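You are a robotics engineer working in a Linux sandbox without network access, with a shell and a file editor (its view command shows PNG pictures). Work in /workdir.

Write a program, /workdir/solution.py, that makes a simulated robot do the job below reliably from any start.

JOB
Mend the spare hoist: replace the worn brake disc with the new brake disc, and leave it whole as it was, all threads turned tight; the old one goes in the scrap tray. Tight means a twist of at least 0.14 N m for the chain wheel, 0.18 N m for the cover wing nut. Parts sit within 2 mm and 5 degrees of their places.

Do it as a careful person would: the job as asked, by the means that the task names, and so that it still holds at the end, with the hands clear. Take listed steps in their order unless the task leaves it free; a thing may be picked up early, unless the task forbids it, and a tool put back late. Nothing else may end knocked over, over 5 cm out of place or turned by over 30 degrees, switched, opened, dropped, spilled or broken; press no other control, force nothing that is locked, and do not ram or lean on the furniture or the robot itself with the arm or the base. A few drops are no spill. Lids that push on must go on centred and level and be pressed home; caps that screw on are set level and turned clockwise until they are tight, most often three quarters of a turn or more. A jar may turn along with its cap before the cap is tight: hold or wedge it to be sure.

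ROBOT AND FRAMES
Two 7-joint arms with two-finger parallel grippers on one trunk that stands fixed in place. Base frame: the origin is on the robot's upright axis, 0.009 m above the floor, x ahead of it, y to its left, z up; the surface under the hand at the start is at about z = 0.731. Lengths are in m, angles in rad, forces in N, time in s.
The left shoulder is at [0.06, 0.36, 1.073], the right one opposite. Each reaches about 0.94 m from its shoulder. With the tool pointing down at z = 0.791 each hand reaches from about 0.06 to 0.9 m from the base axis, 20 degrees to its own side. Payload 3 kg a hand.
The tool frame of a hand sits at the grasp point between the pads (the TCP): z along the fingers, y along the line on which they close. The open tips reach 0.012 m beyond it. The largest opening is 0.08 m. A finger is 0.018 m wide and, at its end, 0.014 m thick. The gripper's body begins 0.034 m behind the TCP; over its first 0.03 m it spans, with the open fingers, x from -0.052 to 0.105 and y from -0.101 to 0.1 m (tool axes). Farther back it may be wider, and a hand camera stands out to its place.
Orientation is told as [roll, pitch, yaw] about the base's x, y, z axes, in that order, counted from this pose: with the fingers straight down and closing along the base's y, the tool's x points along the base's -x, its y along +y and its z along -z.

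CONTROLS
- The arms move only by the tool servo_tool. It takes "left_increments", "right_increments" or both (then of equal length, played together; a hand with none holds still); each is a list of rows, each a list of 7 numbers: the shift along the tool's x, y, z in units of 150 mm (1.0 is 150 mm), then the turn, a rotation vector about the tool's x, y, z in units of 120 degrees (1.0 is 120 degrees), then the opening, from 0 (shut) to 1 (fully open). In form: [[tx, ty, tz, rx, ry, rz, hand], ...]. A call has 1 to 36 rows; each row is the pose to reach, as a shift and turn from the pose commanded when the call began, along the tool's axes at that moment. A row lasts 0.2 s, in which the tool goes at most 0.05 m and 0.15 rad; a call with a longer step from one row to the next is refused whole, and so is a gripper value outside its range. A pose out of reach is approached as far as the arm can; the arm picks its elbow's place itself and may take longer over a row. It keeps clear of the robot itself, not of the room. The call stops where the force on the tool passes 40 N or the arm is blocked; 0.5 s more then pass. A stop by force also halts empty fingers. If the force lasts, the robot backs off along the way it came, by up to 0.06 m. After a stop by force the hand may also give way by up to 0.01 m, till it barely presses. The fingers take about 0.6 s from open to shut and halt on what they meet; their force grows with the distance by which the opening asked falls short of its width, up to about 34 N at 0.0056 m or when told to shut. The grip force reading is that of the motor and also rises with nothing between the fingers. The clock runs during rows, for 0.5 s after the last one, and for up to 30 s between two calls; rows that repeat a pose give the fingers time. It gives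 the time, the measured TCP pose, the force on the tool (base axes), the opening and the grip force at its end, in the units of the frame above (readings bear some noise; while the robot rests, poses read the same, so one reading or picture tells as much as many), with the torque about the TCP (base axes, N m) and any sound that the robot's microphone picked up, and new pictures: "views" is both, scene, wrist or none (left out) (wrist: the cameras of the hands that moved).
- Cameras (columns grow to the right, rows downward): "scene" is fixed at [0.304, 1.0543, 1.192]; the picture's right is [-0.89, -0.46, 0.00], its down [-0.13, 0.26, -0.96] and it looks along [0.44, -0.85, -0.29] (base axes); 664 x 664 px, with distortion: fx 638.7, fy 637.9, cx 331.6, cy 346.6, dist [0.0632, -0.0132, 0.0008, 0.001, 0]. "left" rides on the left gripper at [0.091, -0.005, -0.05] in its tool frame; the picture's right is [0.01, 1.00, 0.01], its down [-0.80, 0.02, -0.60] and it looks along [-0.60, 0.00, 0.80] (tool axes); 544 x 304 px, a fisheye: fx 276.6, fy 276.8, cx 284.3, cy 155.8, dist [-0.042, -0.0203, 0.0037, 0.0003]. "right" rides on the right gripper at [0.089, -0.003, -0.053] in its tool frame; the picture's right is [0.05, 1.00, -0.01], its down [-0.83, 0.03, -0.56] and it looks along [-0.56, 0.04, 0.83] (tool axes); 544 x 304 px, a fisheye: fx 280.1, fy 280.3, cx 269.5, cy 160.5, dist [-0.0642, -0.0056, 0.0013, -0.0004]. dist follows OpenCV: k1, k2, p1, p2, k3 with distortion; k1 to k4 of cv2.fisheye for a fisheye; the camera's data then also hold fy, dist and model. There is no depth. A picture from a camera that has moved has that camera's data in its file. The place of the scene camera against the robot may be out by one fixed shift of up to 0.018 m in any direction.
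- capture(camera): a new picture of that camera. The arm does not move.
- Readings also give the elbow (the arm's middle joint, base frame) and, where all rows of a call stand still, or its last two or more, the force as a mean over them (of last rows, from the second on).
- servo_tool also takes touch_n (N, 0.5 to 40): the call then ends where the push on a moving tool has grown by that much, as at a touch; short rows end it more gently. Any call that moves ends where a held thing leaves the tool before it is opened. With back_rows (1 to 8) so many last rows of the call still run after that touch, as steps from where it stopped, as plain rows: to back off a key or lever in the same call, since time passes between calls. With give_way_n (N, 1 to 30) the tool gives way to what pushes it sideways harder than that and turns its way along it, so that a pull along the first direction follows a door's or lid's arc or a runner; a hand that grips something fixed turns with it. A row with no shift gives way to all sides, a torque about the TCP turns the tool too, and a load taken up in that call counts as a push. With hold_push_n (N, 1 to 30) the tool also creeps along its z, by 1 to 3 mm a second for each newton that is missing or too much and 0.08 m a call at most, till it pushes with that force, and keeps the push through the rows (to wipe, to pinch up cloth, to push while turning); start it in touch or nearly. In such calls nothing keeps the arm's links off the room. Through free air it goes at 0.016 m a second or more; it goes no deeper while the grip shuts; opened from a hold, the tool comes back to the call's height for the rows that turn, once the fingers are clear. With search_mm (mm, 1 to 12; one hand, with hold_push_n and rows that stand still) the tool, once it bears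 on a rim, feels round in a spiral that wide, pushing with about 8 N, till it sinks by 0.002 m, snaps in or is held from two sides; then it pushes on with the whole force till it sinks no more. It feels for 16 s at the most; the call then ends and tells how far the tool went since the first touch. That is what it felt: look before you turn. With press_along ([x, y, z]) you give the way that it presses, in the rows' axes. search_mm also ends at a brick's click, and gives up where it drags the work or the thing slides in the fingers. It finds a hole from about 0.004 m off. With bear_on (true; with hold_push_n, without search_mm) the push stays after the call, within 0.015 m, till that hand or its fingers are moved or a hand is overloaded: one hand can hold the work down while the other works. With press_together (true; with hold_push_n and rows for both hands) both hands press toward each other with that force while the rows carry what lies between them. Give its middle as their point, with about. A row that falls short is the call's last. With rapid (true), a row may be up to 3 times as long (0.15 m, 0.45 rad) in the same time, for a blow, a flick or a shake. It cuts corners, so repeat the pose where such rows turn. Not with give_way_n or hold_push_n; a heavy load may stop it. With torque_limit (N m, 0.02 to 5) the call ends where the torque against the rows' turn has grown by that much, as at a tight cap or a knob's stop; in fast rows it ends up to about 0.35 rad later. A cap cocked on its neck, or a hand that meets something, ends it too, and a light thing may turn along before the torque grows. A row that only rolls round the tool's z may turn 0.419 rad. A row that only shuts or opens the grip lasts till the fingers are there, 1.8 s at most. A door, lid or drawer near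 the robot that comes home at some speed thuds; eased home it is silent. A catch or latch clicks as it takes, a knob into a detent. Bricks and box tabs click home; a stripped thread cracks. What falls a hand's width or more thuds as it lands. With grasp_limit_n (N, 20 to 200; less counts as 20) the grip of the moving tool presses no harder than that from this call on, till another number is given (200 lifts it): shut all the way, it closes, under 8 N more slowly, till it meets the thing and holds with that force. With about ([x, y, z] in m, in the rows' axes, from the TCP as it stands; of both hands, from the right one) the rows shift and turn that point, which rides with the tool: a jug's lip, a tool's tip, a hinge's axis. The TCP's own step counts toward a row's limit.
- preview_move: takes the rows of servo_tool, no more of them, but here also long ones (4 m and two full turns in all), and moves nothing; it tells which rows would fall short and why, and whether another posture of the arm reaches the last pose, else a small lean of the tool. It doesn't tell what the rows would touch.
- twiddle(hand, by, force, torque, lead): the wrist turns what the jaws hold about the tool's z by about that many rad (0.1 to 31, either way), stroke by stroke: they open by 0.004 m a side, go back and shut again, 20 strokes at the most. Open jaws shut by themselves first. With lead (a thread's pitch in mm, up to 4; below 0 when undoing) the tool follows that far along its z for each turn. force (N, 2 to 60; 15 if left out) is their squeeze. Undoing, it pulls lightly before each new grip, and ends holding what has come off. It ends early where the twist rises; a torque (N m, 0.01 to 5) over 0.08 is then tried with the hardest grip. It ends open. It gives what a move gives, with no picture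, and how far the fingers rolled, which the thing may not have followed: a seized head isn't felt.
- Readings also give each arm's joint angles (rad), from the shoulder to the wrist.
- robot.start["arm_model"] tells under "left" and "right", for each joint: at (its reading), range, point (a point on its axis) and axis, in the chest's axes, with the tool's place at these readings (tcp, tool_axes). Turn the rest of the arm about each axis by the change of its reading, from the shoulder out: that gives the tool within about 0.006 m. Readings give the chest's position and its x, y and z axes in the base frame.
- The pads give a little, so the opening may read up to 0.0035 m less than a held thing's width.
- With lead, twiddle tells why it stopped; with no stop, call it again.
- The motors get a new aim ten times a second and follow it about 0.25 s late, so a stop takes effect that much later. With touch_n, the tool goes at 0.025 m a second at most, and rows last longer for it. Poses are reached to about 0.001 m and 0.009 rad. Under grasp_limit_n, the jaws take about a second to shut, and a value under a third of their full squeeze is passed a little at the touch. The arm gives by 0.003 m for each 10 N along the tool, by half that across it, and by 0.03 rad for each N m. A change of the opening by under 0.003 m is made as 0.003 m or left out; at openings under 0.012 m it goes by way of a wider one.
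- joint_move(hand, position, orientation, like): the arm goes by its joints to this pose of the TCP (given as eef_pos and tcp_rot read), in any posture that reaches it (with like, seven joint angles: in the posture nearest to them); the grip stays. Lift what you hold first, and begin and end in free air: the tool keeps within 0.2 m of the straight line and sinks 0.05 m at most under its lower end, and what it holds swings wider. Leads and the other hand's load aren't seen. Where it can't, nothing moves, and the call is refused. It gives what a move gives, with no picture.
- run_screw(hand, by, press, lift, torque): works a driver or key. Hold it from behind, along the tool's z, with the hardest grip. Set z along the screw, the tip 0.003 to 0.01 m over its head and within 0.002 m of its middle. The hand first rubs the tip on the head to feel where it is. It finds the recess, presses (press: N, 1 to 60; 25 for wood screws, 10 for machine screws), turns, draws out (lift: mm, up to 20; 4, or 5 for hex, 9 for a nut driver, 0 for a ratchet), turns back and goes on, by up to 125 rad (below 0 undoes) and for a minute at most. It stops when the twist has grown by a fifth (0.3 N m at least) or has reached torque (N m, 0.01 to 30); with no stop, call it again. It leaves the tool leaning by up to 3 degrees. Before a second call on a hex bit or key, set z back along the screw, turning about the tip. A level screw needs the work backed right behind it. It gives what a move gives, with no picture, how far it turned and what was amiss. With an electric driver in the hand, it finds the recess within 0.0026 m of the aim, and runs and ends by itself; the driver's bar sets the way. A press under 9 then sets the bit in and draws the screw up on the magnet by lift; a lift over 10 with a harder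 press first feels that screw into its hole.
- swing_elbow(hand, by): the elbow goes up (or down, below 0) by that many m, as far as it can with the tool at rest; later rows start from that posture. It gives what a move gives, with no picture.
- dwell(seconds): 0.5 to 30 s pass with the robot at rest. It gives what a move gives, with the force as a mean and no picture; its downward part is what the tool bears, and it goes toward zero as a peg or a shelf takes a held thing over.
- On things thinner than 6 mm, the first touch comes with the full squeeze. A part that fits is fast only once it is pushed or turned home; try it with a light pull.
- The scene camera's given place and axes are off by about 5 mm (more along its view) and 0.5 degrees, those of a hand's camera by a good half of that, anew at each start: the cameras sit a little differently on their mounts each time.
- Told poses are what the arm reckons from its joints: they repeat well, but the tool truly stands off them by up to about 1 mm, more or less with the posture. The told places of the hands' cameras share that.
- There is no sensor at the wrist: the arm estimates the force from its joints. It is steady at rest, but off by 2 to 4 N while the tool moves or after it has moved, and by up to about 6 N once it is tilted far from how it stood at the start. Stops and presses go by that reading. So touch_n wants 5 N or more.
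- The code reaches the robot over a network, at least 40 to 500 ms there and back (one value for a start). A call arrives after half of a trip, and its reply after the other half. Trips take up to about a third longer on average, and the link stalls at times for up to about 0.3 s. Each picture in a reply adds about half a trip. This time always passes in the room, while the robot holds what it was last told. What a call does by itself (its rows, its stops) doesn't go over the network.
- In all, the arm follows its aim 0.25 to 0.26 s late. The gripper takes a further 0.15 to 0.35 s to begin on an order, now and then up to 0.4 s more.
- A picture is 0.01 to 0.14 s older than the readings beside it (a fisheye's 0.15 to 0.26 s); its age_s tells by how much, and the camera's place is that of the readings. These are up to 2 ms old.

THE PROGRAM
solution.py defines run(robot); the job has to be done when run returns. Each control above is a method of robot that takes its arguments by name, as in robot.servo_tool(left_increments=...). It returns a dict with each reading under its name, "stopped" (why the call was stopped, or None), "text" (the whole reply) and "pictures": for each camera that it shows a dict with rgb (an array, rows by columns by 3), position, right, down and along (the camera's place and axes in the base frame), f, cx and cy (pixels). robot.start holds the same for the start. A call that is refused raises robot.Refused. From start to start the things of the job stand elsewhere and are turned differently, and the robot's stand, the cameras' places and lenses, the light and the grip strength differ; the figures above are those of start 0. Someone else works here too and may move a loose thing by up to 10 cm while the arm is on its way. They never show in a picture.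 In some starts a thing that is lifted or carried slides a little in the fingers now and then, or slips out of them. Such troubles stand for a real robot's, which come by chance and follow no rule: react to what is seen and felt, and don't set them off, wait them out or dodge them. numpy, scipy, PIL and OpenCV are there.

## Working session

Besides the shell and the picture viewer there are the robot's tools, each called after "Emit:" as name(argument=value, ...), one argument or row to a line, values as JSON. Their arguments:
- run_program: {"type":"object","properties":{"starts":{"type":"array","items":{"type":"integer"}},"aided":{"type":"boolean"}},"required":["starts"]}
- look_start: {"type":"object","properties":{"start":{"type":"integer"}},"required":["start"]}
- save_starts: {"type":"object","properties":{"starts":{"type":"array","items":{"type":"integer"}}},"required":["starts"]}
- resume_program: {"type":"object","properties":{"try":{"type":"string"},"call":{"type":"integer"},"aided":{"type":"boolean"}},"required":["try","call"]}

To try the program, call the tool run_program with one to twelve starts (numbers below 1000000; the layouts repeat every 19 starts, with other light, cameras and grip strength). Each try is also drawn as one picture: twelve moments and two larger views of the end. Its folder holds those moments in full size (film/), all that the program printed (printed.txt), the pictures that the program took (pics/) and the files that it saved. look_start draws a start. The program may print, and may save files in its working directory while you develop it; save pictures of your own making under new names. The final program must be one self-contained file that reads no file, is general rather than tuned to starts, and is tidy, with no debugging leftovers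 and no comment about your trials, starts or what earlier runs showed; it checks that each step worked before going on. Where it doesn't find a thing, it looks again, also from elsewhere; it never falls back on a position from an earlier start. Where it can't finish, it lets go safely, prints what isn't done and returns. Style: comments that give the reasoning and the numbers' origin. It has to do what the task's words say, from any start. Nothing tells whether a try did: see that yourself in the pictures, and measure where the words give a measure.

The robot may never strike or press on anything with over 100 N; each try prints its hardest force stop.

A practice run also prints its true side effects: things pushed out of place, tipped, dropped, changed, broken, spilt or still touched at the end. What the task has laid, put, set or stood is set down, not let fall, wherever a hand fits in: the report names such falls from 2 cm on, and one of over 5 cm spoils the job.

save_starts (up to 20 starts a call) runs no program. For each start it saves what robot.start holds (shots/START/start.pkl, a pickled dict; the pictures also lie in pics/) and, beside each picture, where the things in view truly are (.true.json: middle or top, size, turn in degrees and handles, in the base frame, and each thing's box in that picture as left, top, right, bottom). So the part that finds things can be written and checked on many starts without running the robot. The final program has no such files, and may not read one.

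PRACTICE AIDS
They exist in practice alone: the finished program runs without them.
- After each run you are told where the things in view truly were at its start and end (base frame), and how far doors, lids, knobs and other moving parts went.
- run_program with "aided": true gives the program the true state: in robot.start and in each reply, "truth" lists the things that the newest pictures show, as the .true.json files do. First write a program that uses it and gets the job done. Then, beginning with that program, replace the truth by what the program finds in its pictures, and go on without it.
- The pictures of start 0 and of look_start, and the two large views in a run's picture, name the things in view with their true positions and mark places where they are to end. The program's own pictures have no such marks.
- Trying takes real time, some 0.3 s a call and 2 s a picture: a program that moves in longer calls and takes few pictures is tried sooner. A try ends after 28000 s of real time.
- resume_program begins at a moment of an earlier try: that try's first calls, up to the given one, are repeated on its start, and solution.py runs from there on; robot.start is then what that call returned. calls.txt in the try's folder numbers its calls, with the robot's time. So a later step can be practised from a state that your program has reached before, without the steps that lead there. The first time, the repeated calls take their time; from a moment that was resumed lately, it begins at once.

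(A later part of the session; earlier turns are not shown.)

Emit:
run_program(
  starts=[0,5,14,17,149,154],
  aided=true,
)

```text
start 0: the program ran to its end; ended at 4933 s after 1229 calls; force stops 0; side effects: none; picture: runs/048_start0/film.png
truly, at the start (base frame, m): bronze backing ring middle [0.732, 0.133, 0.819], turned -85.0 degrees; ratchet middle [0.732, 0.133, 0.826], turned -85.0 degrees; new brake disc middle [0.721, 0.386, 0.75], turned 64.0 degrees; hoist cover middle [0.732, 0.133, 0.868], turned -85.0 degrees; chain wheel middle [0.732, 0.133, 0.853], turned -85.0 degrees; cover wing nut middle [0.726, 0.195, 0.873], turned 176.0 degrees; cover wing nut middle [0.738, 0.071, 0.872], turned -91.0 degrees; worn brake disc middle [0.732, 0.133, 0.833], turned -85.0 degrees; hoist scrap top [0.646, -0.1, 0.735], turned -69.0 degrees; scrap tray middle [0.646, -0.1, 0.745], turned -69.0 degrees
truly, at the end (base frame, m): bronze backing ring middle [0.732, 0.133, 0.819], turned -85.0 degrees; ratchet middle [0.732, 0.133, 0.826], turned -85.0 degrees; new brake disc middle [0.441, 0.372, 0.734], turned 106.0 degrees; hoist cover middle [0.732, 0.132, 0.868], turned -84.0 degrees; chain wheel middle [0.732, 0.133, 0.853], turned -85.0 degrees; cover wing nut middle [0.477, 0.052, 0.738], turned -24.0 degrees; cover wing nut middle [0.696, 0.535, 0.74], turned -127.0 degrees; worn brake disc middle [0.732, 0.133, 0.833], turned -85.0 degrees; hoist scrap top [0.646, -0.1, 0.735], turned -69.0 degrees; disc rest middle [0.722, 0.391, 0.739], turned -104.0 degrees
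DROP. [124 r=0.22>124] the fingers missed its wings. [124 r=0.22>124] the fingers missed its wings. [124 r=0.22>124] the fingers missed its wings. [124 r=0.22>124] the fingers missed its wings. [124 r=0.21>124] it slipped out of the left hand. [124 r=0.21>124] it fell over again. TROUBLE every try with the wing nut failed

DROP. the wing nut is not to be seen. [124 r=0.26>0] the wing nut is not to be seen. [124 r=0.37>124] the fingers missed its wings. the wing nut is not to be seen. [124 r=0.37>124] the fingers missed its wings. the wing nut is not to be seen. TROUBLE every try with the wing nut failed

start 5: the program ran to its end; ended at 2077 s after 684 calls; force stops 0; side effects: none; picture: runs/048_start5/film.png
truly, at the start (base frame, m): bronze backing ring middle [0.747, -0.075, 0.829], turned -96.0 degrees; ratchet middle [0.747, -0.075, 0.836], turned -96.0 degrees; new brake disc middle [0.848, 0.182, 0.76], turned 49.0 degrees; hoist cover middle [0.747, -0.075, 0.877], turned -96.0 degrees; chain wheel middle [0.747, -0.075, 0.862], turned -96.0 degrees; cover wing nut middle [0.753, -0.013, 0.88], turned -96.0 degrees; cover wing nut middle [0.74, -0.136, 0.88], turned -96.0 degrees; hoist scrap top [0.795, -0.31, 0.746], turned -94.0 degrees
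truly, at the end (base frame, m): bronze backing ring middle [0.747, -0.075, 0.829], turned -96.0 degrees; ratchet middle [0.747, -0.075, 0.836], turned -96.0 degrees; new brake disc middle [0.848, 0.182, 0.76], turned 49.0 degrees; hoist cover middle [0.747, -0.074, 0.877], turned -96.0 degrees; chain wheel middle [0.747, -0.075, 0.862], turned -96.0 degrees; cover wing nut middle [0.556, -0.185, 0.751], turned -36.0 degrees; cover wing nut middle [0.653, -0.102, 0.748], turned 136.0 degrees; hoist scrap top [0.795, -0.31, 0.746], turned -94.0 degrees; scrap tray middle [0.795, -0.31, 0.756], turned -94.0 degrees; disc rest middle [0.849, 0.18, 0.75], turned -106.0 degrees; hoist leaflet middle [1.065, 0.049, 0.87], turned -115.0 degrees
DROP. held [0] DROP. [90 r=0.15>0] held [0] DROP. held [0] 
DROP. [90 r=0.32>0] held [0] DROP. the right hand cannot reach [ 0.654 -0.081  0.816]. the right hand met something on its way. the right hand cannot reach [ 0.654 -0.079  0.816]. the right hand cannot reach [ 0.654 -0.079  0.816]. the right hand met something on its way. the right hand met something on its way. TROUBLE every try with the wing nut failed

start 14: the program ran to its end; ended at 6245 s after 1399 calls; force stops 0; side effects: none; picture: runs/048_start14/film.png
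truly, at the start (base frame, m): bronze backing ring middle [0.728, 0.088, 0.839], turned -97.0 degrees; ratchet middle [0.728, 0.088, 0.847], turned -97.0 degrees; new brake disc middle [0.798, 0.233, 0.767], turned -127.0 degrees; hoist cover middle [0.728, 0.088, 0.891], turned -97.0 degrees; chain wheel middle [0.728, 0.088, 0.875], turned -97.0 degrees; cover wing nut middle [0.735, 0.154, 0.895], turned -133.0 degrees; cover wing nut middle [0.72, 0.023, 0.897], turned -38.0 degrees; worn brake disc middle [0.728, 0.088, 0.854], turned -97.0 degrees; hoist scrap top [0.757, -0.297, 0.751], turned -143.0 degrees; disc rest middle [0.803, 0.235, 0.755], turned -106.0 degrees
truly, at the end (base frame, m): bronze backing ring middle [0.728, 0.088, 0.839], turned -97.0 degrees; ratchet middle [0.728, 0.088, 0.847], turned -97.0 degrees; new brake disc middle [0.798, 0.233, 0.767], turned -127.0 degrees; hoist cover middle [0.728, 0.088, 0.891], turned -97.0 degrees; chain wheel middle [0.728, 0.088, 0.875], turned -97.0 degrees; cover wing nut middle [0.538, -0.021, 0.757], turned 143.0 degrees; cover wing nut middle [0.685, -0.033, 0.755], turned -101.0 degrees; worn brake disc middle [0.728, 0.088, 0.854], turned -97.0 degrees; hoist scrap top [0.757, -0.297, 0.751], turned -143.0 degrees; scrap tray middle [0.757, -0.297, 0.761], turned -143.0 degrees
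DROP. held [0] DROP. [124 r=0.13>124] it fell over again. [124 r=0.25>0] held [0] DROP. [124 r=0.19>0] held [0] 
DROP. held [0] DROP. [90 r=0.20>90] the fingers missed its wings. [124 r=0.23>0] held [0] DROP. [124 r=0.41>124] the fingers missed its wings. the wing nut is not to be seen. the wing nut is not to be seen. the wing nut is not to be seen. the wing nut is not to be seen. the wing nut is not to be seen. TROUBLE every try with the wing nut failed

start 17: the program ran to its end; ended at 968 s after 372 calls; force stops 0; side effects: none; picture: runs/048_start17/film.png
truly, at the start (base frame, m): bronze backing ring middle [0.724, -0.003, 0.83], turned -97.0 degrees; ratchet middle [0.724, -0.003, 0.837], turned -97.0 degrees; new brake disc middle [0.725, 0.228, 0.759], turned -88.0 degrees; hoist cover middle [0.724, -0.003, 0.879], turned -97.0 degrees; chain wheel middle [0.724, -0.003, 0.864], turned -97.0 degrees; cover wing nut middle [0.732, 0.06, 0.885], turned 165.0 degrees; cover wing nut middle [0.716, -0.067, 0.883], turned -97.0 degrees; worn brake disc middle [0.724, -0.003, 0.844], turned -97.0 degrees; hoist scrap top [0.806, -0.294, 0.744], turned -98.0 degrees; disc rest middle [0.73, 0.229, 0.748], turned -69.0 degrees
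truly, at the end (base frame, m): bronze backing ring middle [0.724, -0.003, 0.83], turned -97.0 degrees; ratchet middle [0.724, -0.003, 0.837], turned -97.0 degrees; new brake disc middle [0.725, 0.228, 0.759], turned -88.0 degrees; hoist cover middle [0.724, -0.003, 0.879], turned -97.0 degrees; chain wheel middle [0.724, -0.003, 0.864], turned -97.0 degrees; cover wing nut middle [0.535, -0.112, 0.749], turned -106.0 degrees; cover wing nut middle [0.602, -0.314, 0.749], turned 120.0 degrees; worn brake disc middle [0.724, -0.003, 0.844], turned -97.0 degrees; hoist scrap top [0.806, -0.294, 0.744], turned -98.0 degrees; scrap tray middle [0.806, -0.294, 0.754], turned -98.0 degrees
DROP. [124 r=0.16>0] held [0] DROP. held [0] DROP. held [0] 
DROP. held [1] TROUBLE it slipped out of the right hand

start 149: the program ran to its end; ended at 5099 s after 1286 calls; force stops 0; side effects: none; picture: runs/048_start149/film.png
truly, at the start (base frame, m): bronze backing ring middle [0.657, 0.061, 0.821], turned -86.0 degrees; ratchet middle [0.657, 0.061, 0.828], turned -86.0 degrees; new brake disc middle [0.501, 0.25, 0.755], turned 105.0 degrees; hoist cover middle [0.657, 0.061, 0.869], turned -86.0 degrees; chain wheel middle [0.657, 0.061, 0.855], turned -86.0 degrees; cover wing nut middle [0.653, 0.122, 0.874], turned 49.0 degrees; cover wing nut middle [0.66, 0.0, 0.872], turned -86.0 degrees; worn brake disc middle [0.657, 0.061, 0.835], turned -86.0 degrees; hoist scrap top [0.753, -0.321, 0.739], turned -85.0 degrees; disc rest middle [0.501, 0.254, 0.744], turned -83.0 degrees
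truly, at the end (base frame, m): bronze backing ring middle [0.657, 0.061, 0.821], turned -86.0 degrees; ratchet middle [0.657, 0.061, 0.828], turned -86.0 degrees; new brake disc middle [0.501, 0.25, 0.755], turned 105.0 degrees; hoist cover middle [0.657, 0.061, 0.869], turned -86.0 degrees; chain wheel middle [0.657, 0.061, 0.855], turned -86.0 degrees; cover wing nut middle [0.717, -0.122, 0.744], turned 4.0 degrees; cover wing nut middle [0.482, -0.025, 0.743], turned 89.0 degrees; worn brake disc middle [0.657, 0.061, 0.835], turned -86.0 degrees; hoist scrap top [0.753, -0.321, 0.739], turned -85.0 degrees; disc rest middle [0.501, 0.254, 0.744], turned -83.0 degrees
DROP. [180 r=0.13>124] it fell over again. [124 r=0.30>0] held [0] DROP. the wing nut is not to be seen. the wing nut is not to be seen. the wing nut is not to be seen. the wing nut is not to be seen. the wing nut is not to be seen. [124 r=0.43>124] the fingers missed its wings. TROUBLE every try with the wing nut failed

DROP. held [0] DROP. [90 r=0.23>0] it slipped out of the right hand. held [0] TROUBLE it slipped out of the right hand

start 154: the program ran to its end; ended at 1000 s after 343 calls; force stops 0; side effects: none; picture: runs/048_start154/film.png
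truly, at the start (base frame, m): bronze backing ring middle [0.704, 0.059, 0.82], turned -89.0 degrees; ratchet middle [0.704, 0.059, 0.827], turned -89.0 degrees; new brake disc middle [0.734, 0.224, 0.752], turned -74.0 degrees; hoist cover middle [0.704, 0.059, 0.869], turned -89.0 degrees; chain wheel middle [0.704, 0.059, 0.854], turned -89.0 degrees; cover wing nut middle [0.703, 0.121, 0.873], turned -95.0 degrees; cover wing nut middle [0.705, -0.003, 0.873], turned -41.0 degrees; worn brake disc middle [0.704, 0.059, 0.834], turned -89.0 degrees; hoist scrap top [0.594, -0.226, 0.737], turned -107.0 degrees; scrap tray middle [0.594, -0.226, 0.748], turned -107.0 degrees; disc rest middle [0.731, 0.224, 0.741], turned -72.0 degrees
truly, at the end (base frame, m): bronze backing ring middle [0.704, 0.059, 0.82], turned -89.0 degrees; ratchet middle [0.704, 0.059, 0.827], turned -89.0 degrees; new brake disc middle [0.734, 0.224, 0.752], turned -74.0 degrees; hoist cover middle [0.704, 0.059, 0.869], turned -89.0 degrees; chain wheel middle [0.704, 0.059, 0.854], turned -89.0 degrees; cover wing nut middle [0.441, 0.235, 0.74], turned 133.0 degrees; cover wing nut middle [0.424, -0.01, 0.742], turned -117.0 degrees; worn brake disc middle [0.704, 0.059, 0.834], turned -89.0 degrees; hoist scrap top [0.594, -0.226, 0.737], turned -107.0 degrees; scrap tray middle [0.594, -0.226, 0.748], turned -107.0 degrees; disc rest middle [0.731, 0.224, 0.741], turned -72.0 degrees
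TROUBLE it slipped out of the left hand

DROP. held [0] DROP. held [1] DROP. [90 r=0.14>90] it fell over again. [90 r=0.27>0] held [0]
```

```bash
cd /workdir && ls && ls runs | tail -30 && wc -l src/*.py && cat dev/mk.sh
```

```text
__pycache__
dev
log.txt
old
pics
runs
shots
solution.py
src
src_039
src_045
start0
truth.py
044_start14
044_start17
044_start5
044_start8
045_start149
045_start150
045_start151
045_start152
045_start153
045_start154
045_start155
045_start156
045_start157
045_start158
045_start159
045_start160
046_start0
046_start14
046_start17
046_start5
047_start0
047_start14
047_start5
047_start8
048_start0
048_start14
048_start149
048_start154
048_start17
048_start5
   42 src/a_head.py
  188 src/b_vision.py
   81 src/c_kinds.py
  197 src/d_arm.py
  360 src/e_bench.py
  309 src/f_job.py
 1177 total
#!/bin/bash
cd /workdir; cat src/[a-z]_*.py "$@" > solution.py; python3 -m py_compile solution.py && wc -l solution.py
```

```bash
cd /workdir && cat src/a_head.py src/b_vision.py
```

```text
"""Replace the worn brake disc of the spare hoist.

As on the leaflet, the two wing nuts, the cover, the shaft cap and the chain
wheel come off and are stood on the table; the worn disc goes into the scrap
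tray, the new one takes its seat, and the rest goes back in reverse order.

Things are found by matching their edges in the hand cameras' pictures. Every
grip is checked by its width, every seat by touch, every thread by its twist.
"""

from copy import copy
from dataclasses import dataclass, replace
from itertools import product
from operator import itemgetter

import cv2
import numpy as np
from scipy.optimize import least_squares
from scipy.spatial import ConvexHull
from scipy.spatial.transform import Rotation

UP = np.array([0.0, 0.0, 1.0])


class Trouble(Exception):
    """A step did not work."""


def about_z(angle):
    return Rotation.from_euler("z", angle).as_matrix()


def nearest(angle, target, period=2 * np.pi):
    """The angle, give or take whole periods, that lies closest to `target`."""
    return target + (angle - target + period / 2) % period - period / 2


def apart(a, b):
    """The distance between points as seen from above."""
    return np.linalg.norm(a[..., :2] - b[..., :2], axis=-1)


# --------------------------------------------------------------------------
# Shapes and pictures
# --------------------------------------------------------------------------

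def circle(radius, x=0.0, sides=48):
    angles = np.arange(sides) * 2 * np.pi / sides
    return np.stack([x + radius * np.cos(angles), radius * np.sin(angles)], 1)


def grid_about(centre, span, step):
    """A level square of points, rows by columns by 3."""
    marks = step * np.arange(-round(span / step), round(span / step) + 1)
    return centre + np.dstack([*np.meshgrid(marks, marks), np.zeros((len(marks),) * 2)])


class Prism:
    """The convex hull of a flat outline, drawn out from `low` to `high` along the third axis."""

    def __init__(self, outline, low, high, axes=np.eye(3), origin=np.zeros(3)):
        outline = outline[ConvexHull(outline).vertices]
        n = len(outline)
        lower, upper = (origin + np.c_[outline, np.full(n, z)] @ axes.T for z in (low, high))
        following = np.roll(np.arange(n), -1)
        walls = np.cross(lower[following] - lower, axes[:, 2])
        walls /= np.linalg.norm(walls, axis=1, keepdims=True)
        self.normals = np.vstack([walls, -axes[:, 2], axes[:, 2]])
        self.offsets = (self.normals * np.vstack([lower, lower[0], upper[0]])).sum(1)
        self.starts = np.vstack([lower, upper, lower[following]])
        self.ends = np.vstack([lower[following], upper[following], upper[following]])
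        self.faces = np.c_[np.tile(np.arange(n), 3), np.r_[[n] * n, [n + 1] * n, following]]

    def edges(self, eye, spacing):
        """Points and directions along the outline and the sharp creases seen from `eye`."""
        facing = (self.normals @ eye > self.offsets)[self.faces]
        sharp = (self.normals[self.faces[:, 0]] * self.normals[self.faces[:, 1]]).sum(1) < 0.5
        drawn = (facing[:, 0] != facing[:, 1]) | (facing[:, 0] & sharp)
        starts, runs = self.starts[drawn], (self.ends - self.starts)[drawn]
        lengths = np.linalg.norm(runs, axis=1)
        reached = np.r_[0, np.cumsum(lengths)]
        marks = np.arange(spacing / 2, reached[-1], spacing)
        which = np.searchsorted(reached, marks) - 1
        tangents = runs[which] / lengths[which, None]
        return starts[which] + tangents * (marks - reached[which])[:, None], tangents

    def hides(self, points, eye):
        """Whether the sight lines from these points to `eye` pass through the prism."""
        outside = points @ self.normals.T - self.offsets + 2e-4  # So that it does not hide its own skin.
        rate = (eye - points) @ self.normals.T + 1e-12
        crossing = -outside / rate
        enter = np.where(rate < 0, crossing, 0).max(-1)
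        leave = np.where(rate > 0, crossing, 1).min(-1)
        return np.maximum(enter, 0) < leave


class View:
    """One picture of a hand camera, with the maps that the finders work on."""

    def __init__(self, picture, mount):
        self.picture = picture
        self.remount(mount)
        rgb = cv2.GaussianBlur(picture["rgb"].astype(np.float32), (0, 0), 0.8)
        # Logarithms make a contrast count the same in sun and in shade; the
        # offset keeps the grain of the darkest pixels from counting as one.
        self.log = np.log(rgb + 10.0)
        across, down = (cv2.Sobel(self.log, cv2.CV_32F, i, 1 - i, scale=1 / 8) for i in (1, 0))
        self.slopes = np.dstack([(a * b).mean(2) for a, b in ((across, across), (across, down), (down, down))])

    def remount(self, mount):
        """Correct the told camera pose by a shift and a turn in the camera's own axes."""
        told = np.array([self.picture[k] for k in ("right", "down", "along")]).T
        self.eye = np.array(self.picture["position"]) + told @ mount[:3]
        self.axes = told @ Rotation.from_rotvec(mount[3:]).as_matrix()
        return self

    def project(self, points):
        """Pixels of base-frame points; what lies outside the lens's field lands off the picture."""
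        x, y, z = np.moveaxis((points - self.eye) @ self.axes, -1, 0)
        lens = self.picture
        radius = np.hypot(x, y) + 1e-9
        angle = np.arctan2(radius, z)
        gain = angle * np.polyval([*lens["dist"][::-1], 1], angle ** 2) / radius
        pixels = np.stack([lens["cx"] + lens["f"] * x * gain, lens["cy"] + lens["fy"] * y * gain], -1)
        pixels[angle > 1.0] = -100.0  # The fisheyes' pictures turn black beyond this angle.
        return pixels

    @staticmethod
    def sample(image, pixels):
        """Values of a map at a two-dimensional array of pixels; zero off the picture."""
        chunks = np.array_split(pixels.astype(np.float32), len(pixels) // 30000 + 1)  # OpenCV's limit on rows.
        return np.vstack([cv2.remap(image, chunk, None, cv2.INTER_LINEAR) for chunk in chunks])

    def tinted(self, points, hue):
        """Where these points show a colour. The table fills most of a picture, so the median is the colour cast."""
        strength = self.log @ np.float32(hue)
        return self.sample(strength - np.median(strength[:, 60:-60]), self.project(points)) > 1

    def edges(self, shape, place, turn, scale):
        """A shape's visible edges, some 3 pixels apart: points in its own frame, their pixels and normals."""
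        eye = (self.eye - place) @ turn / scale
        spacing = 3 * np.linalg.norm(eye) / self.picture["f"]
        points, tangents = map(np.vstack, zip(*(prism.edges(eye, spacing) for prism in shape)))
        seen = ~np.any([prism.hides(points, eye) for prism in shape], 0)
        pixels, ahead = (self.project(place + scale * p[seen] @ turn.T) for p in (points, points + 1e-4 * tangents))
        runs = (ahead - pixels) / (np.linalg.norm(ahead - pixels, axis=1, keepdims=True) + 1e-12)
        return points[seen], pixels, runs[:, ::-1] * [1, -1]

    def steepness(self, pixels, normals):
        """How fast the colour changes at these pixels: along the normals, and at right angles to them."""
        xx, xy, yy = np.moveaxis(self.sample(self.slopes, pixels), -1, 0)
        x, y = normals.T
        across = xx * x * x + 2 * xy * x * y + yy * y * y
        return np.sqrt(np.maximum([across, xx + yy - across], 0))

    def merits(self, shape, places, turn, scale):
        """For neighbouring places of a shape: near 1 if all its edges show, about 0 on plain ground.

        Only the direction in which they show worst counts, as a shadow's straight edge bears out just one.
        """
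        points, _, normals = (a[::len(a) // 100 + 1] for a in self.edges(shape, places.mean(0), turn, scale))
        across, along = self.steepness(self.project(places[:, None] + scale * points @ turn.T), normals)
        shown = (across - along) / (across + along + 0.03)  # 0.03 is about twice the grain.
        shares = (normals @ circle(1, sides=8)[:4].T) ** 2
        return (shown @ shares / np.maximum(shares.sum(0), len(points) / 3)).min(1)

    def nearest_edges(self, pixels, normals, reach):
        """The steepest point within `reach` pixels along each normal, and whether it is an edge."""
        offsets = np.arange(-reach, reach + 0.5)
        across, along = self.steepness(pixels + offsets[:, None, None] * normals, normals)
        best, each = across[1:-1].argmax(0) + 1, np.arange(len(pixels))
        before, peak, after = (across[best + k, each] for k in (-1, 0, 1))
        found = (peak > np.maximum(before, after)) & (peak > 2 * along[best, each] + 0.01)
        summit = offsets[best] + (after - before) / np.maximum(4 * peak - 2 * before - 2 * after, 1e-6)
        return pixels + summit[:, None] * normals, found


MERIT = itemgetter(0)  # Of a match.


def match(views, kind, scale, places, yaws=None):
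    """The merit, place and yaw at which the views show a kind of part best."""
    places = np.reshape(places, (-1, 3))
    best = (0.0, np.zeros(3), 0.0)
    if kind.hue:
        spots = scale * np.c_[circle(0.37 * kind.width, sides=8), np.full(8, kind.height)]  # On its top face.
        places = places[np.max([view.tinted(places[:, None] + spots, kind.hue).mean(1) for view in views], 0) > 0.6]
    cells = places // 0.06 @ [1, 100, 10000]  # Within a cell, the part shows the camera much the same side.
    for cell in np.unique(cells):
        near = places[cells == cell]
        for yaw in yaws or np.arange(0, kind.period, 0.13):
            merits = np.mean([view.merits(kind.shape, near, about_z(yaw), scale) for view in views], 0)
            if merits.max() > best[0]:
                best = merits.max(), near[merits.argmax()], yaw
    return best


def fit(views, kind, guess, slack):
    """Draw a kind of part onto the edges in the views, to a fraction of a pixel.

    `guess` is [x, y, z, yaw, scale], followed by the camera's mount if that is
    to be found too; `slack` tells how far each of these is likely to be off.
    """
    def assume(change):
        state = guess + change * slack
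        if len(state) > 5:
            for view in views:
                view.remount(state[5:])
        return state

    def misses(change, marks):
        state, result = assume(change), [change]
        for view, (points, targets, normals) in zip(views, marks):
            pixels = view.project(state[:3] + state[4] * points @ about_z(state[3]).T)
            miss = ((pixels - targets) * normals).sum(1)
            result.append(np.sign(miss) * np.sqrt(np.log1p(4 * miss ** 2)) / 2)  # A stray edge counts little.
        return np.concatenate(result)

    def marks_in(view, state, reach):
        points, pixels, normals = view.edges(kind.shape, state[:3], about_z(state[3]), state[4])
        targets, found = view.nearest_edges(pixels, normals, reach)
        return points[found], targets[found], normals[found]

    best = np.zeros(len(guess))
    for pixels_off in (6, 5, 4, 4, 3, 3, 2, 2):
        edges = [marks_in(view, assume(best), pixels_off) for view in views]
        best = least_squares(misses, best, max_nfev=20, args=(edges,)).x
    return assume(best)
```

```bash
cd /workdir && cat src/c_kinds.py src/d_arm.py
```

```text
# --------------------------------------------------------------------------
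# The hoist's parts
# --------------------------------------------------------------------------

ROUND = np.pi / 32  # A small step of yaw, which stands for the period of a round part.


@dataclass
class Kind:
    """A part's build, in metres at scale 1, as measured on a hoist whose cover is 0.15 m long."""

    name: str
    shape: list  # Prisms, from the middle of its foot.
    height: float
    seat: float  # The foot's height in the whole hoist, counted from the top of the cover's dome.
    width: float  # Between the pads.
    tips: float = 0.0  # How high over the foot the fingertips end.
    play: float = 0.014  # How much wider the fingers open. Any more would rub the dome at the nuts.
    feel: float = 0.0  # The opening at which the fingertips come down on its top.
    lean: float = 0.0  # Of the hand that takes it.
    squeeze: float = 200  # The grip's limit in N; 200 is none.
    period: float = ROUND  # It looks the same after this turn.
    across: float = 0.0  # The hand's yaw against the part's.
    hue: tuple = ()
    fallen: tuple = ()  # The other ways in which it can lie, each as a kind of its own.
    tilt: float = 0.0  # Of such a one, in degrees.
    merit: float = 0.28  # The least that counts as seen; bare table and shadows stay under 0.2.
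    room: float = 0.09  # What it needs to itself on the table.
    pitch: float = 0.0
    tight: float = 0.0  # In N m: well over what the job asks, as the measure may be 0.2 too high.
    notch: float = 0.0  # The turn that adds 0.12 N m once it is seated.
    pull: float = 0.0065  # The arm gives 3 mm for 10 N, so aiming this much higher is a pull of 20 N.
    hop: float = 0.004  # How far the open fingers rise to roll back over it.


# Weights on the logarithms of red, green and blue. Their sum is about 2 on things of that colour and 0 on the table.
REDDISH, GREEN, BLUE = (3.6, -3.6, 0), (-12, 14, -2), (-2, 0, 2)

STUD = 0.0635  # From the shaft to either stud.
TABLE = -0.161  # From the top of the dome.
REST = 0.016  # The height of the new disc's wooden rest.
TRAY_RIM, TRAY_FLOOR = 0.028, 0.004


def wing_nut(tilt=0, roll=0, height=0.013):
    """A nut, rolled about its axis and then tilted (in degrees), with the point between its wing tips at `height`."""
    wing = np.array([(6, 1), (13, 6), (17.2, 13), (16.5, 17), (13, 18.8), (10, 17), (6, 9)]) / 1000
    axes = Rotation.from_euler("zx", (roll, tilt), degrees=True).as_matrix()
    foot = height * UP - 0.013 * axes[:, 2]
    return [Prism(circle(0.008), 0, 0.01, axes, foot), Prism(circle(0.004), 0, 0.01, axes, foot),
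            *(Prism(wing * [side, 1], -0.0018, 0.0018, axes[:, [0, 2, 1]] * [1, 1, -1], foot) for side in (1, -1))]


# A nut is held by its hub, with the wings standing out between the fingers.
NUT = Kind("wing nut", wing_nut(),
           height=0.0188, seat=-0.0272, width=0.0154, tips=0.003, feel=0.016, period=np.pi, merit=0.22,
           pitch=0.00125, tight=0.55, notch=0.12, pull=0.0035, hop=0.02)
# After a fall it may lie on both wings and its hub's rim, on either wing and its hub's side, or on its head.
NUT.fallen = tuple(replace(NUT, shape=wing_nut(*pose), tilt=pose[0], period=2 * np.pi, across=np.pi / 2)
                   for pose in ((124, 0, 0.0055), (90, 23, 0.0085), (90, -23, 0.0085), (180, 0, 0.0058)))
# The dome's wall is thin enough for a pad to dig in, so it is held gently and where its top backs it.
COVER = Kind("cover",
             [Prism(np.vstack([circle(0.0525), circle(0.0115, STUD), circle(0.0115, -STUD)]), 0.0147, 0.0167),
              Prism(circle(0.0522), 0, 0.0157), Prism(circle(0.025), 0.0157, 0.0435)],
             height=0.0435, seat=-0.0435, width=0.049, tips=0.031, squeeze=20, period=np.pi, across=np.pi / 2,
             hue=REDDISH, room=0.14)
CAP = Kind("shaft cap", [Prism(circle(0.0115), 0, 0.0145)],
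           height=0.0145, seat=-0.0195, width=0.022, tips=0.002, hue=BLUE)
WHEEL = Kind("chain wheel",
             [Prism(circle(0.046), 0.0195, 0.0225), Prism(circle(0.046), 0.004, 0.007),
              Prism(circle(0.0187), 0.022, 0.0343), Prism(circle(0.007), 0.0342, 0.0343)],
             height=0.0343, seat=-0.054, width=0.036, tips=0.025, feel=0.022, room=0.11,
             pitch=0.006, tight=0.35, notch=0.04)
# The shaft stands higher over the disc than the fingers are long, so discs are
# taken with the hand leaning; then the lower corners of the pads do the pinching.
WORN_DISC = Kind("worn disc", [Prism(circle(0.027), 0, 0.006), Prism(circle(0.0128), 0.0059, 0.006)],
                 height=0.006, seat=-0.06, width=0.0527, play=0.007, feel=0.037, lean=np.radians(33), room=0.12)
NEW_DISC = replace(WORN_DISC, name="new disc", hue=GREEN)
PINCH = np.array([-0.009, 0.0, 0.0128])  # Midway between those corners, in the tool's axes.


# --------------------------------------------------------------------------
# The arms
# --------------------------------------------------------------------------

DOWN = np.diag([-1.0, 1.0, -1.0])  # The tool's axes with the fingers straight down.
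WIDE_OPEN = 0.08
ROW_UNITS = np.r_[[0.15] * 3, [np.radians(120)] * 3, WIDE_OPEN]
TIP = 0.0128  # How far the shut fingertips reach beyond the TCP.
WRIST = 0.2  # How far the wrist lies behind the TCP.
REACH = 0.78  # How far from its shoulder, seen from above, the wrist gets with ease.


def attitude(yaw, lean):
    """The tool's axes, turned by `yaw` and leaning so that the camera's side rises."""
    return about_z(yaw) @ DOWN @ Rotation.from_euler("y", lean).as_matrix()


def to_wrist(yaw, lean):
    return -WRIST * attitude(yaw, lean)[:, 2]


class Arm:
    """One arm. A pose is [x, y, z, yaw, lean, opening], with the yaw not wrapped.

    Rows count from the commanded pose, which the robot does not tell, and the
    measured one is up to 0.5 mm off it by friction. So the commanded pose is
    kept here by reckoning (`aim`) and only drawn toward the readings.
    """

    def __init__(self, robot, side):
        self.robot, self.side = robot, side
        self.sign = 1 if side == "left" else -1
        self.shoulder = np.array([0.06, 0.36 * self.sign])
        self.middle_yaw = -1.2 * self.sign  # Over the hoist, the last joint is then in the middle of its range.
        self.read(robot.start)
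        self.reckon_anew()
        self.plan = []
        self.mount = np.zeros(6)  # How its camera sits off the told pose.
        self.dome = None  # The top of the hoist by its own reckoning, which is a millimetre off the other's.

    def read(self, reply):
        self.reply = reply
        self.position, turn, self.force, self.torque, self.width = (
            np.array(reply[f"{self.side}_{name}"])
            for name in ("eef_pos", "tcp_rot", "force", "ft_torque", "grip_width"))
        self.axes = Rotation.from_euler("xyz", turn).as_matrix() @ DOWN

    def reckon_anew(self):
        closing, fingers = self.axes[:, 1], self.axes[:, 2]
        yaw = nearest(np.arctan2(-closing[0], closing[1]), self.middle_yaw)
        lean = np.arctan2(self.axes[2, 0], -fingers[2])
        self.aim, self.aim_axes = np.r_[self.position, yaw, lean, np.clip(self.width, 0, WIDE_OPEN)], self.axes

    @property
    def yaw(self):
        return nearest(np.arctan2(-self.axes[0, 1], self.axes[1, 1]), self.aim[3])

    @property
    def empty(self):
        """Whether the fingers, told to shut, have met."""
        return self.width < 0.003

    def bearing(self, at):
        return np.arctan2(*(at[:2] - self.shoulder)[::-1])

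    def within_reach(self, at, yaw, lean):
        """This place of the TCP, drawn toward the shoulder if need be."""
        out = (at + to_wrist(yaw, lean))[:2] - self.shoulder
        return at - np.r_[out, 0] * max(0, 1 - REACH / np.linalg.norm(out))

    def then(self, at=None, z=None, yaw=None, lean=None, opening=None, step=0.04, turn=0.14, rest=0):
        """Add a leg to the plan, in rows of at most `step` and `turn`, and `rest` still rows.

        It is the wrist that goes straight, so all of a leg is within reach if its ends are.
        """
        start = self.plan[-1] if self.plan else self.aim
        goal = start.copy()
        if at is not None:
            goal[:len(at)] = at
        for index, value in enumerate((z, yaw, lean, opening), 2):
            if value is not None:
                goal[index] = value
        change = goal - start
        swing = WRIST * abs(change[3]) * max(start[4], goal[4])
        rows = int(np.ceil(max((np.linalg.norm(change[:3]) + swing) / step, np.hypot(*change[3:5]) / turn, 1)))
        for share in np.minimum(np.arange(1, rows + rest + 1) / rows, 1):
            pose = np.r_[start[:5] + share * change[:5], goal[5]]
            pose[:3] += (1 - share) * to_wrist(*start[3:5]) + share * to_wrist(*goal[3:5]) - to_wrist(*pose[3:5])
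            self.plan.append(pose)
        return self

    def play(self, **options):
        """Carry out the plan; False if it was stopped."""
        plan, self.plan = np.array(self.plan), []
        while len(plan):
            lead_in = self.lead_in()
            poses, plan = np.split(plan, [36 - len(lead_in)])
            try:
                self.read(self.robot.servo_tool(**{f"{self.side}_increments": lead_in + self.rows(poses)}, **options))
            except self.robot.Refused as refusal:
                raise Trouble(f"a move was refused: {refusal}") from refusal
            if self.reply["stopped"]:
                self.take_stop(poses)
                return False
            self.aim, self.aim_axes = poses[-1].copy(), attitude(*poses[-1, 3:5])
        return True

    def rows(self, poses):
        rows, turn = [], np.zeros(3)
        for pose in poses:
            last, turn = turn, Rotation.from_matrix(self.aim_axes.T @ attitude(*pose[3:5])).as_rotvec()
            if turn @ last < -1:  # Past half a turn the rotation vector flips; carry it on instead.
                turn *= 1 - 2 * np.pi / np.linalg.norm(turn)
            shift = self.aim_axes.T @ (pose - self.aim)[:3]
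            rows.append((np.r_[shift, turn, pose[5]] / ROW_UNITS).tolist())
        return rows

    def lead_in(self):
        """Rows that square the tool up first, if a stop or a pose out of reach has left it over 0.01 rad askew."""
        row = self.rows([self.aim])[0]
        count = int(np.linalg.norm((row * ROW_UNITS)[3:6]) / 0.1 + 0.9)
        return np.linspace([0] * 6 + row[6:], row, count + 1)[1:].tolist()

    def take_stop(self, poses):
        """After a stop the robot aims at where the tool got to: on the rows' line after a touch, else as measured."""
        moving = np.ptp(np.vstack([self.aim, poses])[:, :4], axis=0) > 1e-5
        misses = [np.linalg.norm(pose[:3] - self.position) + 0.1 * np.linalg.norm(attitude(*pose[3:5]) - self.axes)
                  for pose in poses]
        self.aim = poses[np.argmin(misses)].copy()
        self.aim[:4] = np.where(moving, np.r_[self.position, self.yaw], self.aim[:4])
        self.aim_axes = attitude(*self.aim[3:5])
        if "row's line" not in self.reply["stopped"]:
            self.trim(1.0)
        if "left the tool" in self.reply["stopped"]:
            raise Trouble(f"it slipped out of the {self.side} hand")

    def trim(self, share):
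        """Draw the reckoned aim toward the measured pose."""
        self.aim[:3] += share * (self.position - self.aim[:3])
        miss = Rotation.from_matrix(self.aim_axes.T @ self.axes).as_rotvec()
        self.aim_axes = self.aim_axes @ Rotation.from_rotvec(share * miss).as_matrix()

    def go(self, **options):
        """Carry out a plan that ends in free air, and see to it that the tool gets there."""
        goal = self.plan[-1]
        for _ in range(4):
            if not self.then(goal, rest=1).play(**options):
                raise Trouble(f"the {self.side} hand met something on its way")
            arrived = (np.linalg.norm(self.position - goal[:3]) < 0.0015
                       and np.abs(self.axes - attitude(*goal[3:5])).max() < 0.02)
            self.trim(0.4 if arrived else 0.9)
            if arrived:
                return
        raise Trouble(f"the {self.side} hand cannot reach {goal[:3].round(3)}")

    def creep(self):
        """Like `go`, but slowly, and stopped by a light touch."""
        self.go(touch_n=12)

    def touch(self, lowest):
        """Feel downward; the TCP's height at the touch.

        The force estimate is noisy, so a stop only counts once it repeats.
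        """
        last = np.inf
        while not self.then(z=lowest - 0.004, step=0.0012).play(touch_n=5.5):  # The arm gives 4 mm for that force.
            if last - self.position[2] < 0.0007:
                return self.position[2]
            last = self.position[2]
        raise Trouble(f"the {self.side} hand felt nothing beneath it")

    def open_to(self, opening):
        """Set the fingers and wait for them: the gripper may begin most of a second late."""
        for _ in range(3):
            self.then(opening=opening).play()
            if abs(self.width - opening) < 0.003:
                break
        return self

    def twist(self):
        """The mean reading of the twist against a clockwise turn; it jitters while the fingers hold something fast."""
        return np.mean([self.robot.dwell(seconds=0.5)[f"{self.side}_ft_torque"][2] for _ in range(4)])

    def unwind(self):
        """Go by the joints to the posture in which the three that twist the arm stand at zero."""
        try:
            self.read(self.robot.joint_move(hand=self.side, position=[0.45, 0.36 * self.sign, 1.15],
                                            orientation=[0, 0, 0], like=[0, -0.53, 0, 2.39, 0, 1.28, 0]))
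        except self.robot.Refused as refusal:
            print(f"The {self.side} arm keeps its posture: {refusal}")
        self.reckon_anew()

    def look(self):
        self.then(rest=3).play()  # The picture is up to 0.26 s older than the pose that comes with it.
        return View(self.robot.capture(camera=self.side)["pictures"][self.side], self.mount)
```

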